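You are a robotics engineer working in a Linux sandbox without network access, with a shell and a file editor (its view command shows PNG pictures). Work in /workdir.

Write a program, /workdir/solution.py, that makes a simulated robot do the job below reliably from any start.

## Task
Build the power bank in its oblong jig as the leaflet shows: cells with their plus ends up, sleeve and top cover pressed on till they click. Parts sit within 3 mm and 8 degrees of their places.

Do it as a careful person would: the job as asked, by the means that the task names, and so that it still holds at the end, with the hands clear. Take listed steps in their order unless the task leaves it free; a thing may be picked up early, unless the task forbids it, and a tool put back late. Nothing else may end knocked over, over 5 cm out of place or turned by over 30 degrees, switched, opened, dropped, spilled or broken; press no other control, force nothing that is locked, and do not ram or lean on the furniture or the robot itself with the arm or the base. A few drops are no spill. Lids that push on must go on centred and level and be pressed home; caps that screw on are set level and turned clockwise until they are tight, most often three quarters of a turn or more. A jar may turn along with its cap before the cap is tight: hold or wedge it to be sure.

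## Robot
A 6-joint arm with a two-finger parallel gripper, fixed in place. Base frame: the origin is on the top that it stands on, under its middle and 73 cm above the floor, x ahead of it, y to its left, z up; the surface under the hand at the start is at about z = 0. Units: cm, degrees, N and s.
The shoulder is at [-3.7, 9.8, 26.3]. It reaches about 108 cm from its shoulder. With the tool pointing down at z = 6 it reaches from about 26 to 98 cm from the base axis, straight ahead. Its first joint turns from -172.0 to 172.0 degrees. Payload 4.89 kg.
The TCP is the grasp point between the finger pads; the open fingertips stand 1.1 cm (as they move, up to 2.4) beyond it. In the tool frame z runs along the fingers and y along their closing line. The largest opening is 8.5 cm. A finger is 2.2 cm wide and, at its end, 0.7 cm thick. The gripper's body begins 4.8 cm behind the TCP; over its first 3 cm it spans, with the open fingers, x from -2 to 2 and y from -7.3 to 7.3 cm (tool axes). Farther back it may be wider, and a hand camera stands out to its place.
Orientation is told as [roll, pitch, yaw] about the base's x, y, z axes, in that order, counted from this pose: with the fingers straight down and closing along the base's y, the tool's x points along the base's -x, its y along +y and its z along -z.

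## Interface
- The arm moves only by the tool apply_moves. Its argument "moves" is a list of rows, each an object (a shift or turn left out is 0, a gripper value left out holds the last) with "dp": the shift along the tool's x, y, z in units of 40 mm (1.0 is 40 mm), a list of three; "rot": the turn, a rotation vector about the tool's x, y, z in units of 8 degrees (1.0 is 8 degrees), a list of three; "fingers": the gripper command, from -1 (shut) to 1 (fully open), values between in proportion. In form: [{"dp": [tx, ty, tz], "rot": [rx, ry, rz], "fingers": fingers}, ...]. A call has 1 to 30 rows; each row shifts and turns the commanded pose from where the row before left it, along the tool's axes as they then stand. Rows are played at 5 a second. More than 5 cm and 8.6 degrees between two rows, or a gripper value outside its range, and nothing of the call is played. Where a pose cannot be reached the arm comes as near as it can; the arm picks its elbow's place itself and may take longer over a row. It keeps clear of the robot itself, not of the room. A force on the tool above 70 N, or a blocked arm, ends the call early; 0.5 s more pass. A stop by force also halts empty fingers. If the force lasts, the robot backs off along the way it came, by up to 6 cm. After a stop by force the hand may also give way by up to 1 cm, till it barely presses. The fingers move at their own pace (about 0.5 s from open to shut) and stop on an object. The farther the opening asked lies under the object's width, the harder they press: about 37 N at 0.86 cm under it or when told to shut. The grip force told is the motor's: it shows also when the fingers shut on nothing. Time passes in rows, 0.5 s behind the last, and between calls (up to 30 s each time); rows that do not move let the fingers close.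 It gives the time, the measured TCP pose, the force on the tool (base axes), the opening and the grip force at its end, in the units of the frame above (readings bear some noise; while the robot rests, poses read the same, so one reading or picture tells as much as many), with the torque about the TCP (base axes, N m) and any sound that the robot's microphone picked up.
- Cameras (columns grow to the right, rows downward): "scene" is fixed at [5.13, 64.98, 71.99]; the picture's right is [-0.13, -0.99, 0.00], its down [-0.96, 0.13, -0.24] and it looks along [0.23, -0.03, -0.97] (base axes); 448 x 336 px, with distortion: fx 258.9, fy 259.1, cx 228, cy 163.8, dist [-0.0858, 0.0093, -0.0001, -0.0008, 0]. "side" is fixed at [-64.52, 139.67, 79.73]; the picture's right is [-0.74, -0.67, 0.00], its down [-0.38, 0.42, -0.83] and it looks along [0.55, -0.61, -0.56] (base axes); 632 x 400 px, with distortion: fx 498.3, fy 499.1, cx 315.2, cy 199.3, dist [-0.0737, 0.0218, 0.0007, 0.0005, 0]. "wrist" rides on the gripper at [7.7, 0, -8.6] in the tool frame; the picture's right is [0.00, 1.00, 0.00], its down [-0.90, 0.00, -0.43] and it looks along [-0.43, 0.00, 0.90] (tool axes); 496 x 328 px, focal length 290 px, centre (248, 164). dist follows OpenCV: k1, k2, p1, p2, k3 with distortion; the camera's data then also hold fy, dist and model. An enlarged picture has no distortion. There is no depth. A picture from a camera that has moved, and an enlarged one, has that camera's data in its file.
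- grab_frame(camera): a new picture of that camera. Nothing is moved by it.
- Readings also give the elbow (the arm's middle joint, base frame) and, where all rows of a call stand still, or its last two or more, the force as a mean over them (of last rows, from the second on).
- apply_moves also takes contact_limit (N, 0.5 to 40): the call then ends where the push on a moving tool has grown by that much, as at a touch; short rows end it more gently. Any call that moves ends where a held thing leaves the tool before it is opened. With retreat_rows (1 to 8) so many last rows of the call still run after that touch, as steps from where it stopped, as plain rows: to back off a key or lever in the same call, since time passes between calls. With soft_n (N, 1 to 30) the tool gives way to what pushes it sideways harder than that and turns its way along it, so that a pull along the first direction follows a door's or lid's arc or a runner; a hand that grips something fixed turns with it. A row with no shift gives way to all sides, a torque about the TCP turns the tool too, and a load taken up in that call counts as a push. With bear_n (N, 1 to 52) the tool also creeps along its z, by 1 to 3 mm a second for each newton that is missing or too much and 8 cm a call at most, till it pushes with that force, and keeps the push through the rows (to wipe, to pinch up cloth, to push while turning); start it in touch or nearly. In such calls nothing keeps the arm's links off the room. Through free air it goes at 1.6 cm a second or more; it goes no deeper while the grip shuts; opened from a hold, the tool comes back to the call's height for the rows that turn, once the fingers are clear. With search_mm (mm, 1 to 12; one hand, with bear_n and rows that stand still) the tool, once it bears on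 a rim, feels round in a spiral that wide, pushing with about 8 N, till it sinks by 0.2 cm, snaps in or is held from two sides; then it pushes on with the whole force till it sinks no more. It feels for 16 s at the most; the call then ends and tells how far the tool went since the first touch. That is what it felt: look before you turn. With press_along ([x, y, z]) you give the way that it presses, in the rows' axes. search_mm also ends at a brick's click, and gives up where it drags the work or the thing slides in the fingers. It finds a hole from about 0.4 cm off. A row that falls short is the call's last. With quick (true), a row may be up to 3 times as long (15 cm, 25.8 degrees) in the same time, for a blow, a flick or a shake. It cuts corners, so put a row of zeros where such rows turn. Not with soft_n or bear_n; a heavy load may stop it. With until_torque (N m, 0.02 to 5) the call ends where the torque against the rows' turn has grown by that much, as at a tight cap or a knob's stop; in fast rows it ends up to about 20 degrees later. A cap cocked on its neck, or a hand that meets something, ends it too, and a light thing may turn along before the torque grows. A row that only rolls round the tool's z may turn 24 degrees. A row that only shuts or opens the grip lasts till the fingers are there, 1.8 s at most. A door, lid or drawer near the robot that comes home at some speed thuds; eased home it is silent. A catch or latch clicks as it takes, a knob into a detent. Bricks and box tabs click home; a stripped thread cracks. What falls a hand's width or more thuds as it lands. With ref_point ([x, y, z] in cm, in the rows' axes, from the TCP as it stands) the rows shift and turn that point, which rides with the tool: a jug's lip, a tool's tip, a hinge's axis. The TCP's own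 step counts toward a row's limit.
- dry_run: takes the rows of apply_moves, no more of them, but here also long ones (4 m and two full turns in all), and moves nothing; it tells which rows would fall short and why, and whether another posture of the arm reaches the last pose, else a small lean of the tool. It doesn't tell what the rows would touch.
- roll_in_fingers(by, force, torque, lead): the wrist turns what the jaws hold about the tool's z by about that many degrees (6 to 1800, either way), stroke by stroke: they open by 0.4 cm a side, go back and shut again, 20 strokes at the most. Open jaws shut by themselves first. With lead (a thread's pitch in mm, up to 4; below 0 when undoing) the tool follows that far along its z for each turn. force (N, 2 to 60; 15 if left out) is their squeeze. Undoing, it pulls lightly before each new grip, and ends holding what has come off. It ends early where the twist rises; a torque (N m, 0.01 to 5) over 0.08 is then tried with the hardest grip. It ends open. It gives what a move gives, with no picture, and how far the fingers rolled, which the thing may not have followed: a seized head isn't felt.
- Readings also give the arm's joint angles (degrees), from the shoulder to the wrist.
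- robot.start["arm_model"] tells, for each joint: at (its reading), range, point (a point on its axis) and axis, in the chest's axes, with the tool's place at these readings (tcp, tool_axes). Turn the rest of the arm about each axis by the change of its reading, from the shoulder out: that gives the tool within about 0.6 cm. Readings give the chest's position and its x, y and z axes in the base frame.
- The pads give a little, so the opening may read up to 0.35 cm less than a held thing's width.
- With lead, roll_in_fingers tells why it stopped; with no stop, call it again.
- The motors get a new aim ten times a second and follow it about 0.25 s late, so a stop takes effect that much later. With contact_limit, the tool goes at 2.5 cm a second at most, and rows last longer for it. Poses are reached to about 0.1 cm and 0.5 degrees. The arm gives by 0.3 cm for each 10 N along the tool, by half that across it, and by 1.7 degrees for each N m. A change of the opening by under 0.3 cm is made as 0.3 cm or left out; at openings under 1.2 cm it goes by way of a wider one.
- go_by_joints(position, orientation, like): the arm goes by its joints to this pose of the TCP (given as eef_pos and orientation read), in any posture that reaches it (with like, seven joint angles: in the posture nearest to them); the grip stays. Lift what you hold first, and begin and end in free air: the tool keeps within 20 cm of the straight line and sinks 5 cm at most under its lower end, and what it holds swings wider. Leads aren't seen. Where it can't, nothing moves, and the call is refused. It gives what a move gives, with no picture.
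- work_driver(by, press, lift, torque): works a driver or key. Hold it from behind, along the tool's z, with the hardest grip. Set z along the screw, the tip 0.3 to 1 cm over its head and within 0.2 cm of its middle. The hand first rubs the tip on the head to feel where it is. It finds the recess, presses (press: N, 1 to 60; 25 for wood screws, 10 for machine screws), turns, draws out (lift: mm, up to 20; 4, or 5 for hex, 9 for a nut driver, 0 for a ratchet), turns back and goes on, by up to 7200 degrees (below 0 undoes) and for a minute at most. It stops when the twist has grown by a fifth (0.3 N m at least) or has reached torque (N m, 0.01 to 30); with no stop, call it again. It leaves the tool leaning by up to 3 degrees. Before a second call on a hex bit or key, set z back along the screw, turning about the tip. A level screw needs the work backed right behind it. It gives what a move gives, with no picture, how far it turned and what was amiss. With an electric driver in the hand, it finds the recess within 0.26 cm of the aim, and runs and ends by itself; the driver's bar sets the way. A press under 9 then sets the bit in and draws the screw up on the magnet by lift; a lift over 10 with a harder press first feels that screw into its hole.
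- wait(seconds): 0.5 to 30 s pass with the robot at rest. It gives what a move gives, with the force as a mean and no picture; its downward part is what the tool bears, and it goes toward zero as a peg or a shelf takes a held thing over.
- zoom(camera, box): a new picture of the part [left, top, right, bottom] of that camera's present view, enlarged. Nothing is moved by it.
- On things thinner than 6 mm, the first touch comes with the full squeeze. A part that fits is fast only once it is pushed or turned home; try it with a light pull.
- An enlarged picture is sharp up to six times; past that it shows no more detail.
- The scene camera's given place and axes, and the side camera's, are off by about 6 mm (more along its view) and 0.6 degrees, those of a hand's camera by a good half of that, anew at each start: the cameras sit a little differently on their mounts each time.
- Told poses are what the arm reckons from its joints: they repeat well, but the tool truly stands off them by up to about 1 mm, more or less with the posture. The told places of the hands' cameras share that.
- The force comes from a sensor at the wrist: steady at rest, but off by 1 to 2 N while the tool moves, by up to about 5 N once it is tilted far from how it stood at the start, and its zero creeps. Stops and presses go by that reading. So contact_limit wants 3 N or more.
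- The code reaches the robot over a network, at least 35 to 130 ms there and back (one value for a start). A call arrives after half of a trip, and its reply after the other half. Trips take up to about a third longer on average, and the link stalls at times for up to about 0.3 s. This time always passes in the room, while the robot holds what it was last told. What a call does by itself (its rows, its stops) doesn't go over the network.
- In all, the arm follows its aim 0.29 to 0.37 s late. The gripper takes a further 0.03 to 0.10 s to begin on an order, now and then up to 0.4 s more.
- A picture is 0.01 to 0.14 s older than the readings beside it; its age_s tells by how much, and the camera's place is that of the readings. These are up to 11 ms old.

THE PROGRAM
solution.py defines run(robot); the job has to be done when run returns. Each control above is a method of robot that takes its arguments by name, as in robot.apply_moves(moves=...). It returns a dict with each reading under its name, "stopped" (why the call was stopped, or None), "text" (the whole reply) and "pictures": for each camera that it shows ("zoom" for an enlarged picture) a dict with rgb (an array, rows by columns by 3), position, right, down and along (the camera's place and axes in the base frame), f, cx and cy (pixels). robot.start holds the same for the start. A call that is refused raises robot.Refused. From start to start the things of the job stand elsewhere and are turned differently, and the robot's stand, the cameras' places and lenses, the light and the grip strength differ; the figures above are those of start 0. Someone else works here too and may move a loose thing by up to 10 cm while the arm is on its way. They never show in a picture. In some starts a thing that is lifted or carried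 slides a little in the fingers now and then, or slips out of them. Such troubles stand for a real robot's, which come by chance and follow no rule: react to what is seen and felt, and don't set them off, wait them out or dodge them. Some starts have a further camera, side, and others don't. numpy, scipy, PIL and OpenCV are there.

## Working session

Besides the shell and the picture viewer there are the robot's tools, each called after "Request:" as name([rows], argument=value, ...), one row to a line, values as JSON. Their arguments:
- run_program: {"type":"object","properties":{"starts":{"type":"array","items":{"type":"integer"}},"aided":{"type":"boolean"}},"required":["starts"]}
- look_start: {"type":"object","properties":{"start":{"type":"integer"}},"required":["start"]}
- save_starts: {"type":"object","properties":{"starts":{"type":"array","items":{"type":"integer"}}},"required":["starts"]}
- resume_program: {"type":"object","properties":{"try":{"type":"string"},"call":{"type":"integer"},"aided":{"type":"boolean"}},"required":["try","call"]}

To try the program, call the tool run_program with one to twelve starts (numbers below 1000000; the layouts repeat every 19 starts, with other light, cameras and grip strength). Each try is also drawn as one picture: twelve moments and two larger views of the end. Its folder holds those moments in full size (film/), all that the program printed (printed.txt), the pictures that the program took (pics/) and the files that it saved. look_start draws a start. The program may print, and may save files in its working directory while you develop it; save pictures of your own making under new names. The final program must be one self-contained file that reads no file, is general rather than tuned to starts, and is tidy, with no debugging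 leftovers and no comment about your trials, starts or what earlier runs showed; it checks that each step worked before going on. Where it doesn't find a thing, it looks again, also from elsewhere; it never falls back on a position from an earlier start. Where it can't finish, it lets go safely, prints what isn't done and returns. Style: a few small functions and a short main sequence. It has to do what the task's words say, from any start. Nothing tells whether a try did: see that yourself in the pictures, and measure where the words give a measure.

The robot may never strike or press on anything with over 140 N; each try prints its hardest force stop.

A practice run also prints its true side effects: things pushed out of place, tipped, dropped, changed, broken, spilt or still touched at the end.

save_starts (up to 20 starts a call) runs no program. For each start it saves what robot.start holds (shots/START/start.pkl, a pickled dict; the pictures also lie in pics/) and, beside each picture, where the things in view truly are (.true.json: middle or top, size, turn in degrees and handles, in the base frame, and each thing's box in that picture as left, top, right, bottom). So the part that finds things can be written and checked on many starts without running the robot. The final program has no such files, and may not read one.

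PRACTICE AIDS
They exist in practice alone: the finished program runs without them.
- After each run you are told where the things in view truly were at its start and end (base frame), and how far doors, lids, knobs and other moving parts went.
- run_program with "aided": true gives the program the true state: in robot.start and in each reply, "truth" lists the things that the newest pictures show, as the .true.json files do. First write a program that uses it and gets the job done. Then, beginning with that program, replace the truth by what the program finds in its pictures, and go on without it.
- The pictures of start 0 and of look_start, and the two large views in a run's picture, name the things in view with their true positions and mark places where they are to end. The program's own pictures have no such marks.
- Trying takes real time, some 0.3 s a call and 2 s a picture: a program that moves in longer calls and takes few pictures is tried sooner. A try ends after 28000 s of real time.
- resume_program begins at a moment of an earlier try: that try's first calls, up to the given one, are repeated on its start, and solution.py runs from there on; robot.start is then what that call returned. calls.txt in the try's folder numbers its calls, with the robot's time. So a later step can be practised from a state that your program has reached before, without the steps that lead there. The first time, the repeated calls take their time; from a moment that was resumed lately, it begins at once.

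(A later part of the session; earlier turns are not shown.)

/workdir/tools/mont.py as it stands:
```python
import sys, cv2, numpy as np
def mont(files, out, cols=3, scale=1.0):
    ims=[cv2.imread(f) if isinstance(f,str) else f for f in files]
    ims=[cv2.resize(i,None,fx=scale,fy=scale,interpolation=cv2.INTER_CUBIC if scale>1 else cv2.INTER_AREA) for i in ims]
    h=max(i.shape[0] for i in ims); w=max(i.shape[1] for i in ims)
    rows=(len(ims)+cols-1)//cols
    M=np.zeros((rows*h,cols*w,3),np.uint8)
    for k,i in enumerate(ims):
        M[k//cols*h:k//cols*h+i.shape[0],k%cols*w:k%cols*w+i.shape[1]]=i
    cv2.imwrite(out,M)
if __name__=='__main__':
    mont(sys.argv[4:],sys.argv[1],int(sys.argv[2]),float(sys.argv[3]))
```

```bash
cd /workdir; grep -v "  text" runs/009_start12/printed.txt | cut -c1-170
```

```text
[    2] fit001 calib jig [68.17, 14.36, -0.4, -0.09, 0.24, -0.08] sup 0.92 d [0.07, -0.14, -0.4, -0.08, 0.24, -0.59]
[    4] fit002 calib jig [68.23, 14.29, -0.31, -0.15, 0.05, -0.11] sup 0.86 d [0.13, -0.21, -0.31, -0.11, 0.05, -0.65]
[    6] fit003 calib jig [68.15, 14.71, -0.41, -0.08, -0.15, -0.16] sup 0.93 d [0.05, 0.21, -0.41, -0.16, -0.14, -0.58]
[    9] fit004 calib jig [68.33, 14.76, -0.3, -0.1, -0.31, -0.0] sup 0.91 d [0.23, 0.26, -0.3, -0.01, -0.31, -0.6]
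[   11] fit005 calib jig [68.08, 14.72, -0.36, -0.07, -0.2, 0.2] sup 0.96 d [-0.02, 0.22, -0.36, 0.2, -0.2, -0.57]
[   13] fit006 calib jig [67.89, 14.64, -0.41, -0.08, -0.15, 0.12] sup 0.91 d [-0.21, 0.14, -0.41, 0.12, -0.15, -0.58]
[   14] fit007 calib jig [67.82, 14.74, -0.28, -0.14, -0.09, 0.26] sup 0.97 d [-0.28, 0.24, -0.28, 0.26, -0.09, -0.64]
[   16] fit008 calib jig [67.86, 14.45, -0.35, -0.06, -0.04, 0.34] sup 0.98 d [-0.24, -0.05, -0.35, 0.34, -0.04, -0.56]
[   16] calib [-0.17, 0.16, -0.4, 0.08, 0.01, -0.05, -0.07, 0.03, 0.06, -0.51] [68.03, 14.53, 0.06, -0.01, 0.0, 0.0] rms mm 0.16 8
[   21] fit009 locate bottom cap [62.45, -0.71, 0.06, 11.2, -0.17, 0.48] sup 0.95 d [0.05, -0.02, 0.06, 0.48, -0.17, 0.2]
[   21] pick bottom cap 270 0 3.46
[   23] fit010 pre bottom cap [62.52, -0.68, 0.06, 11.33, -0.17, 0.48] sup 0.96 d [0.07, 0.02, 0.0, -0.0, 0.0, 0.13]
[   24]   down True [0.0, 0.03, -0.02, 0.07, 0.12, -0.1] [0.9, -0.3, -0.5]
[   25]   grip 7.53 7.5 [0.5, 0.5, -0.1]
[   25]   lifted 7.53 [0.1, -0.1, -1.1]
[   26] fit011 hand bottom cap [62.51, -0.67, 4.03, 11.45, -0.13, 0.01] sup 0.94 d [0.11, -0.01, -0.02, -0.47, 0.04, 0.25]
[   26]   in hand [0.01, 0.11, 0.02, 0.04, -0.47, -0.25]
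[   30] fit012 hand bottom cap [68.0, 14.49, 6.49, -179.58, 0.13, -0.13] sup 0.92 d [0.1, -0.01, -0.02, -0.31, 0.1, 0.22]
[   30]   in hand [0.01, 0.1, 0.02, 0.1, -0.31, -0.22]
[   31]   hover err [-0.03, -0.04, -0.02, 0.12, 0.17, 0.16] [0.7, -0.3, -0.1]
[   32]    stop: stopped in row 6: the force on the tool changed by as much as was asked; the commanded pose now lies on the row's line, as far along as the tool got
[   32]   PUT bottom cap False [0.05, 0.05, -0.01, -0.03, 0.03, 0.24] [0.6, 0.1, 1.1] z 1.04
[   37] fit013 locate bottom cap [68.03, 14.55, 1.0, -179.77, 0.28, -0.65] sup 0.86 d [-0.05, -0.08, -0.04, -0.62, 0.25, 0.01]
[   37]   PLACED bottom cap [-0.0, 0.03, 0.94, -179.76, 0.28, -0.65]
[   40] fit014 locate yellow spacer [46.27, 38.86, 0.03, -25.98, 0.07, 0.04] sup 0.95 d [0.04, 0.08, 0.03, 0.04, 0.07, 0.02]
[   40] pick yellow spacer 0 0 6.99
[   43] fit015 pre yellow spacer [46.28, 38.86, 0.03, -25.97, 0.07, 0.04] sup 0.94 d [0.01, 0.0, -0.0, -0.0, -0.0, 0.01]
[   44]   down True [-0.02, 0.02, -0.05, -0.16, 0.03, -0.18] [1.0, 0.2, 0.1]
[   45]   grip 4.48 4.5 [0.0, 0.5, 2.8]
[   46]   lifted 4.48 [0.6, 0.7, -0.3]
[   47] fit016 hand yellow spacer [46.31, 38.91, 3.98, -26.02, -0.2, 0.4] sup 0.95 d [0.02, 0.08, -0.01, 0.16, -0.17, -0.04]
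[   47]   in hand [-0.01, 0.07, 0.0, -0.16, -0.17, 0.04]
[   51] fit017 hand yellow spacer [68.01, 14.59, 7.91, 0.06, -0.1, 0.24] sup 0.96 d [0.02, 0.08, -0.01, 0.2, -0.07, -0.06]
[   51]   in hand [-0.01, 0.06, 0.01, -0.2, -0.07, 0.06]
[   53]   hover err [0.05, -0.1, 0.02, -0.04, -0.1, 0.17] [0.5, 0.3, -0.1]
[   55]    stop: stopped in row 9: the force on the tool changed by as much as was asked; the commanded pose now lies on the row's line, as far along as the tool got
[   56]   PUT yellow spacer False [0.05, -0.01, 0.17, 0.04, -0.1, -0.17] [1.2, 0.6, 1.1] z 1.43
[   61] fit018 locate yellow spacer [68.05, 14.56, 1.5, 0.11, 0.13, 0.41] sup 0.97 d [-0.03, 0.01, 0.07, 0.36, 0.23, 0.05]
[   61]   PLACED yellow spacer [0.02, 0.03, 1.44, 0.13, 0.13, 0.41]
[   65] fit019 locate cell [53.02, -7.36, 0.05, 158.34, 0.17, 0.16] sup 0.9 d [-0.09, -0.09, 0.05, 0.16, 0.18, 3.34]
[   65] pick cell 180 0 7.21
[   67] fit020 pre cell [53.01, -7.32, 0.05, 158.34, 0.17, 0.16] sup 0.94 d [0.03, -0.03, -0.0, -0.0, 0.0, 0.01]
[   68]   down True [0.04, -0.01, -0.03, 0.34, 0.07, -0.06] [1.2, 0.2, 0.4]
[   69]   grip 1.81 1.82 [1.1, 0.4, 0.7]
[   70]   lifted 1.81 [0.6, 0.1, 0.1]
[   71] fit021 hand cell [53.04, -7.34, 3.97, 158.35, -0.05, 0.16] sup 0.9 d [-0.02, -0.04, -0.07, -0.0, -0.12, 0.01]
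[   71]   in hand [-0.04, 0.04, 0.07, -0.0, 0.12, -0.01]
[   73] fit022 hand cell [67.98, 13.52, 8.56, -179.92, -0.38, -0.11] sup 0.86 d [0.02, -0.04, -0.01, -0.51, -0.08, -0.02]
[   73]   in hand [0.01, -0.03, 0.01, -0.51, 0.08, 0.02]
[   75]   hover err [0.02, -0.06, -0.02, -0.1, -0.4, -0.11] [1.0, 0.9, -0.5]
[   76]    stop: stopped in row 11: the force on the tool changed by as much as was asked; the commanded pose now lies on the row's line, as far along as the tool got
[   76]   PUT cell False [-0.05, -0.08, -0.04, -0.2, -0.1, 0.11] [0.0, 0.4, -0.7] z 1.65
[   82] fit023 locate cell [68.01, 13.59, 1.7, -179.85, 0.13, -0.15] sup 0.92 d [0.09, -0.01, 0.04, 0.05, 0.23, 0.05]
[   82]   PLACED cell [-0.03, -0.93, 1.64, -179.84, 0.13, -0.15]
[   86] fit024 locate cell [43.35, 4.54, 0.05, -22.72, -0.03, -0.19] sup 0.94 d [0.03, 0.05, 0.05, -0.19, -0.04, 3.28]
[   86] pick cell 15 0 6.82
[   88] fit025 pre cell [43.35, 4.57, 0.05, -22.62, -0.03, -0.19] sup 0.95 d [-0.01, 0.03, -0.0, 0.0, -0.0, 0.1]
[   89]   down True [0.01, 0.02, -0.02, -0.3, 0.08, -0.02] [0.5, 0.4, 0.3]
[   89]   grip 1.81 1.82 [0.0, 0.2, 0.7]
[   90]   lifted 1.81 [1.6, 0.1, -1.4]
[   91] fit026 hand cell [43.36, 4.55, 3.99, -22.71, -0.23, -0.56] sup 0.86 d [0.05, 0.07, -0.04, -0.25, -0.27, 0.01]
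[   91]   in hand [-0.04, 0.1, 0.04, 0.31, -0.2, -0.01]
[   94] fit027 hand cell [68.09, 15.58, 13.27, 179.72, 0.49, 0.78] sup 0.92 d [-0.07, -0.04, -0.04, 0.78, 0.19, 0.02]
[   94]   in hand [-0.04, 0.15, 0.04, 0.78, -0.19, -0.02]
[   95]   hover err [-0.06, -0.0, -0.04, -0.1, -0.0, 0.29] [0.8, 1.0, -0.2]
[   98]   PUT cell True [-0.07, -0.03, 1.22, -0.1, -0.0, 0.21] [1.1, 0.6, 0.7] z 2.92
[  103] fit028 locate cell [68.12, 15.65, 1.67, -179.67, -0.05, -0.13] sup 0.92 d [-0.01, -0.0, -0.01, -0.03, -0.05, 0.13]
[  103]   PLACED cell [0.09, 1.12, 1.61, -179.66, -0.05, -0.13]
[  106] fit029 locate cell [52.98, 7.49, 0.09, 104.32, 0.01, -0.06] sup 0.92 d [0.07, -0.1, 0.09, -0.06, 0.01, 1.32]
[  107] pick cell 255 0 4.78
[  109] fit030 pre cell [52.96, 7.5, 0.09, 104.33, 0.01, -0.06] sup 0.94 d [0.01, 0.02, -0.0, -0.0, 0.0, 0.01]
[  110]   down True [0.02, -0.05, -0.0, -0.29, 0.06, -0.08] [0.0, -0.2, -0.2]
[  111]   grip 1.84 1.82 [0.7, -0.3, 0.1]
[  111]   lifted 1.84 [0.4, -0.7, -1.1]
[  112] fit031 hand cell [52.99, 7.49, 3.89, 104.33, 0.35, 0.03] sup 0.86 d [-0.05, -0.02, -0.1, 0.12, 0.44, 0.01]
[  112]   in hand [-0.03, 0.02, 0.1, 0.46, -0.0, -0.01]
[  114] fit032 hand cell [65.92, 13.49, 13.14, 179.79, 0.02, 0.15] sup 0.9 d [0.02, 0.0, -0.02, 0.25, 0.12, -0.01]
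[  114]   in hand [0.04, 0.03, 0.02, 0.25, -0.12, 0.01]
[  115]   hover err [-0.03, -0.0, -0.02, -0.1, 0.1, 0.39] [0.2, 0.2, -0.9]
[  118]   PUT cell True [0.04, 0.06, 1.22, 0.3, -0.2, 0.21] [0.8, 0.9, -0.7] z 2.92
[  122] fit033 locate cell [65.86, 13.44, 1.61, -179.79, -0.08, -0.21] sup 0.93 d [0.03, -0.01, -0.06, -0.51, 0.12, 0.01]
[  122]   PLACED cell [-2.17, -1.08, 1.55, -179.78, -0.08, -0.21]
[  125] fit034 locate cell [50.5, 26.62, 0.05, -52.65, 0.03, 0.32] sup 0.87 d [-0.1, 0.06, 0.05, 0.31, 0.05, 5.35]
[  126] pick cell 75 0 4.71
[  127] fit035 pre cell [50.5, 26.63, 0.05, -52.55, 0.03, 0.32] sup 0.92 d [-0.01, 0.01, -0.0, -0.0, -0.0, 0.1]
[  128]   down True [-0.01, -0.04, -0.06, -0.09, -0.0, 0.05] [-0.1, 0.8, 0.1]
[  129]   grip 1.84 1.82 [0.5, 0.6, 0.6]
[  130]   lifted 1.84 [1.4, 0.4, -0.3]
[  131] fit036 hand cell [50.51, 26.63, 3.89, -52.63, -0.14, -0.12] sup 0.93 d [0.03, 0.04, -0.08, -0.43, -0.17, 0.03]
[  131]   in hand [-0.1, 0.02, 0.08, 0.28, 0.37, -0.03]
[  133] fit037 hand cell [65.89, 15.59, 13.33, -179.8, -0.66, 0.33] sup 0.9 d [0.1, 0.02, 0.05, 0.33, -0.86, 0.0]
[  133]   in hand [-0.02, 0.02, -0.05, 0.33, 0.86, -0.0]
[  134]   hover err [-0.01, -0.01, -0.04, -0.0, -0.2, -0.01] [0.5, -0.7, -0.2]
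[  135]   PUT cell True [-0.09, -0.03, 1.25, -0.0, 0.2, 0.01] [0.7, 0.0, 0.3] z 2.96
[  140] fit038 locate cell [65.95, 15.59, 1.68, 179.99, -0.01, -0.21] sup 0.92 d [0.07, 0.06, -0.02, -0.21, -0.21, -0.01]
[  140]   PLACED cell [-2.08, 1.06, 1.63, -180.0, -0.01, -0.21]
[  145] fit039 locate cell [75.05, 9.79, 0.09, -171.42, 0.12, -0.13] sup 0.87 d [-0.06, -0.09, 0.09, -0.13, 0.11, 3.58]
[  145] pick cell 165 0 3.45
[  147] fit040 pre cell [75.02, 9.79, 0.09, -171.54, 0.12, -0.13] sup 0.96 d [0.03, -0.0, 0.0, 0.0, 0.0, -0.12]
[  148]   down True [-0.04, -0.01, 0.01, 0.05, -0.12, -0.02] [0.7, 0.8, 0.3]
[  148]   grip 1.84 1.82 [0.6, 1.0, 0.8]
[  149]   lifted 1.84 [0.7, 0.7, -0.9]
[  150] fit041 hand cell [75.0, 9.78, 3.94, -171.42, -0.53, 0.31] sup 0.92 d [-0.03, 0.04, -0.1, 0.64, -0.29, 0.0]
[  150]   in hand [-0.06, 0.06, 0.1, 0.69, 0.11, -0.01]
[  152] fit042 hand cell [70.21, 13.46, 13.12, -179.99, -0.57, -0.27] sup 0.85 d [-0.0, -0.03, -0.05, 0.03, -0.27, 0.01]
[  152]   in hand [-0.04, 0.03, 0.05, 0.03, 0.27, -0.01]
[  153]   hover err [0.01, 0.02, -0.0, 0.2, -0.0, -0.21] [0.7, 0.2, -0.1]
[  155]   PUT cell True [-0.0, -0.02, 1.23, 0.1, 0.0, 0.21] [0.5, 0.3, -0.4] z 2.92
[  161] fit043 locate cell [70.17, 13.5, 1.64, -179.83, -0.03, -0.38] sup 0.9 d [0.0, 0.02, -0.03, -0.48, -0.03, -0.03]
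[  161]   PLACED cell [2.14, -1.03, 1.58, -179.82, -0.03, -0.38]
[  165] fit044 locate cell [38.21, 15.98, 0.02, -126.03, 0.01, -0.01] sup 0.87 d [0.01, 0.02, 0.02, -0.01, 0.01, 2.97]
[  165] pick cell 135 0 4.78
[  167] fit045 pre cell [38.2, 16.04, 0.02, -125.95, 0.01, -0.01] sup 0.95 d [-0.04, -0.05, -0.0, 0.0, 0.0, 0.08]
[  168]   down True [-0.03, -0.07, -0.01, 0.42, -0.2, 0.07] [0.4, 0.7, 0.1]
[  169]   grip 1.81 1.82 [0.3, 0.7, 1.0]
[  170]   lifted 1.81 [1.4, 0.7, -0.3]
[  171] fit046 hand cell [38.21, 16.08, 4.0, -126.03, 0.39, -0.21] sup 0.88 d [-0.03, 0.01, -0.0, -0.2, 0.38, -0.0]
[  171]   in hand [-0.01, -0.05, 0.0, -0.41, -0.13, 0.0]
[  173] fit047 hand cell [70.28, 15.7, 13.17, -179.96, -0.1, -0.87] sup 0.93 d [-0.06, -0.04, -0.06, -1.07, -0.2, 0.04]
[  173]   in hand [-0.09, -0.1, 0.06, -1.07, 0.2, -0.04]
[  174]   hover err [0.05, 0.02, -0.0, 0.2, -0.1, 0.09] [0.9, 0.0, -0.2]
[  177]   PUT cell True [-0.01, -0.04, 1.22, -0.3, 0.2, -0.09] [0.9, 0.8, -0.3] z 2.92
[  182] fit048 locate cell [70.21, 15.62, 1.63, 179.85, 0.33, -0.39] sup 0.88 d [-0.03, 0.04, -0.05, -0.09, 0.13, -0.05]
[  182]   PLACED cell [2.18, 1.09, 1.57, 179.87, 0.33, -0.39]
[  185] fit049 locate orange spacer [74.42, 0.54, 0.05, 107.73, -0.15, -0.32] sup 0.99 d [0.03, -0.03, 0.05, -0.32, -0.15, -0.27]
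[  186] pick orange spacer 180 0 2.36
[  187] fit050 pre orange spacer [74.46, 0.54, 0.05, 107.81, -0.15, -0.32] sup 0.95 d [-0.01, -0.04, -0.0, 0.0, -0.0, 0.07]
[  188]   down True [0.05, -0.01, -0.02, 0.42, -0.05, 0.03] [0.3, -0.1, 0.3]
[  189]   grip 4.48 4.5 [0.9, 0.5, 0.5]
[  191]   lifted 4.48 [0.7, 0.0, -0.6]
[  192] fit051 hand orange spacer [74.48, 0.45, 3.94, 107.72, 0.1, 0.03] sup 0.94 d [-0.09, -0.02, -0.07, 0.35, 0.25, -0.01]
[  192]   in hand [-0.08, 0.03, 0.07, 0.35, -0.25, 0.01]
[  195] fit052 hand orange spacer [68.13, 14.54, 13.17, -179.77, 0.02, 0.15] sup 0.94 d [-0.09, -0.02, -0.06, 0.16, 0.27, -0.0]
[  195]   in hand [-0.08, 0.03, 0.06, 0.16, -0.27, 0.01]
[  197]   hover err [0.02, 0.06, -0.0, 0.15, 0.18, 0.18] [0.6, 0.9, -0.1]
[  200]    stop: stopped in row 8: the force on the tool changed by as much as was asked; the commanded pose now lies on the row's line, as far along as the tool got
[  201]   PUT orange spacer False [0.04, 0.02, -0.15, -0.25, 0.12, 0.12] [0.8, 0.7, 0.0] z 6.95
[  207] fit053 locate orange spacer [68.04, 14.53, 7.0, -179.67, -0.18, -0.65] sup 0.98 d [-0.03, 0.01, 0.05, -0.39, -0.3, 0.1]
[  207]   PLACED orange spacer [0.0, 0.0, 6.94, -179.65, -0.18, -0.65]
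[  210] fit054 locate contact plate [84.5, 4.3, 1.05, 18.53, -0.38, -0.08] sup 0.96 d [-0.0, -0.0, 0.05, -0.07, -0.38, 0.53]
[  210] pick contact plate 0 0 6.39
[  212] fit055 pre contact plate [84.49, 4.32, 1.05, 18.4, -0.38, -0.07] sup 1.0 d [-0.01, 0.02, 0.0, -0.0, 0.0, -0.14]
[  213]   down True [0.0, 0.0, -0.03, 0.12, -0.02, 0.03] [0.4, 0.3, 1.1]
[  214]   grip 4.08 4.1 [0.6, 0.4, 1.3]
[  215]   lifted 4.08 [0.4, 1.1, -0.7]
[  216] fit056 hand contact plate [84.42, 4.35, 5.06, 18.44, 0.17, 0.32] sup 0.99 d [-0.02, 0.05, 0.03, 0.1, 0.25, -0.09]
[  216]   in hand [0.01, 0.05, -0.03, -0.1, 0.25, 0.09]
[  218] fit057 hand contact plate [68.04, 14.54, 14.89, 0.44, 0.29, 0.15] sup 0.98 d [-0.02, 0.05, 0.03, 0.03, 0.27, -0.09]
[  218]   in hand [0.01, 0.05, -0.03, -0.03, 0.27, 0.09]
[  220]   hover err [0.06, 0.02, -0.05, -0.05, -0.31, -0.11] [0.5, 0.5, 0.1]
[  222]    stop: stopped in row 9: the force on the tool changed by as much as was asked; the commanded pose now lies on the row's line, as far along as the tool got
[  223]   PUT contact plate False [0.03, 0.02, -0.01, 0.15, -0.11, 0.11] [0.6, 0.1, 0.5] z 8.32
[  230] fit058 locate contact plate [68.06, 14.5, 8.32, 0.48, -0.05, 0.37] sup 0.94 d [-0.0, -0.05, 0.01, 0.22, 0.06, 0.03]
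[  230]   PLACED contact plate [0.03, -0.03, 8.26, 0.49, -0.05, 0.37]
[  234] fit059 locate board [58.35, 5.34, 0.09, 164.36, 0.1, -0.42] sup 0.97 d [-0.04, -0.06, 0.09, -0.42, 0.1, 0.36]
[  234] pick board 180 0 2.62
[  237] fit060 pre board [58.39, 5.39, 0.09, 164.5, 0.11, -0.42] sup 0.96 d [-0.02, -0.05, -0.0, 0.0, -0.0, 0.14]
[  238]   down True [0.04, -0.05, -0.02, -0.28, -0.19, -0.05] [-0.2, 0.9, 0.2]
[  238]   grip 0.68 0.66 [0.0, 0.6, -0.1]
[  239]   lifted 0.68 [0.6, 0.6, 0.1]
[  240] fit061 hand board [58.37, 5.36, 4.06, 164.7, 0.18, -0.12] sup 0.91 d [-0.04, -0.01, -0.02, 0.3, 0.08, 0.35]
[  240]   in hand [-0.04, 0.03, 0.02, 0.3, -0.08, -0.35]
Traceback (most recent call last):
  File "solution.py", line 656, in run
    try: main(bench)
         ~~~~^^^^^^^
  File "solution.py", line 653, in main
    g = pick(bench, board); put(bench, lambda: [min(both(raised(level(up.T), 1.73)), key=lambda S: S[1, 0] * 0 + S[1, 1] * 0 - S[0, 0])], 1.0, g.width, force=6)
                            ~~~^^^^^^^^^^^^^^^^^^^^^^^^^^^^^^^^^^^^^^^^^^^^^^^^^^^^^^^^^^^^^^^^^^^^^^^^^^^^^^^^^^^^^^^^^^^^^^^^^^^^^^^^^^^^^^^^^^^^^^^^^^^^^^^^^
  File "solution.py", line 619, in put
    bench.travel(raised(seat, entry + 5) @ inv(thing.T))
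    ~~~~~~~~~~~~^^^^^^^^^^^^^^^^^^^^^^^^^^^^^^^^^^^^^^^^
  File "solution.py", line 453, in travel
    raise Trouble('there is no free way')
<run_path>.Trouble: there is no free way
```

View /workdir/runs/009_start12/film.png

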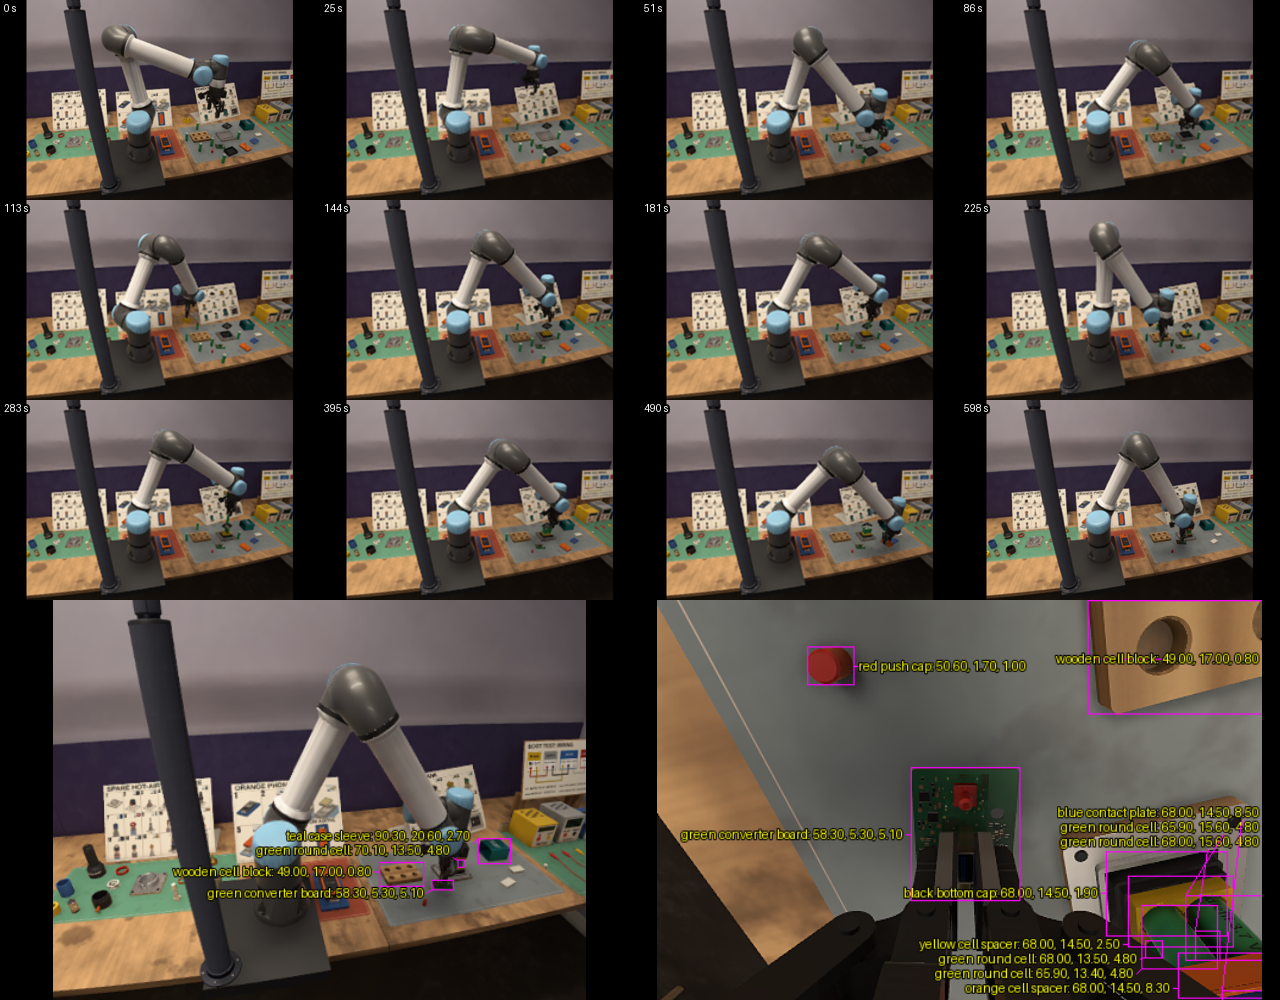

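```bash
cd /workdir/runs/009_start12; python3 ../../tools/mont.py ../../tmp/a.png 2 0.8 fit013*.jpg fit018*.jpg fit023*.jpg fit048*.jpg fit053*.jpg fit058*.jpg; python3 ../../tools/mont.py ../../tmp/b.png 4 0.8 fit010*.jpg fit012*.jpg fit017*.jpg fit020*.jpg fit027*.jpg fit052*.jpg fit057*.jpg fit061*.jpg; grep -n "" calls.txt | tail -25
```

```text
366:366 563.7 s apply_moves
367:367 564.8 s wait
368:368 564.9 s zoom
369:369 569.0 s apply_moves
370:370 570.1 s wait
371:371 570.2 s zoom
372:372 574.5 s apply_moves
373:373 575.6 s wait
374:374 575.7 s zoom
375:375 579.7 s apply_moves
376:376 580.8 s wait
377:377 580.9 s zoom
378:378 582.8 s apply_moves
379:379 585.6 s apply_moves
380:380 587.0 s apply_moves
381:381 588.4 s apply_moves
382:382 588.5 s zoom
383:383 590.9 s apply_moves
384:384 592.0 s wait
385:385 593.2 s apply_moves
386:386 594.3 s wait
387:387 595.7 s apply_moves
388:388 596.8 s wait
389:389 597.9 s wait
390:390 598.0 s zoom
```

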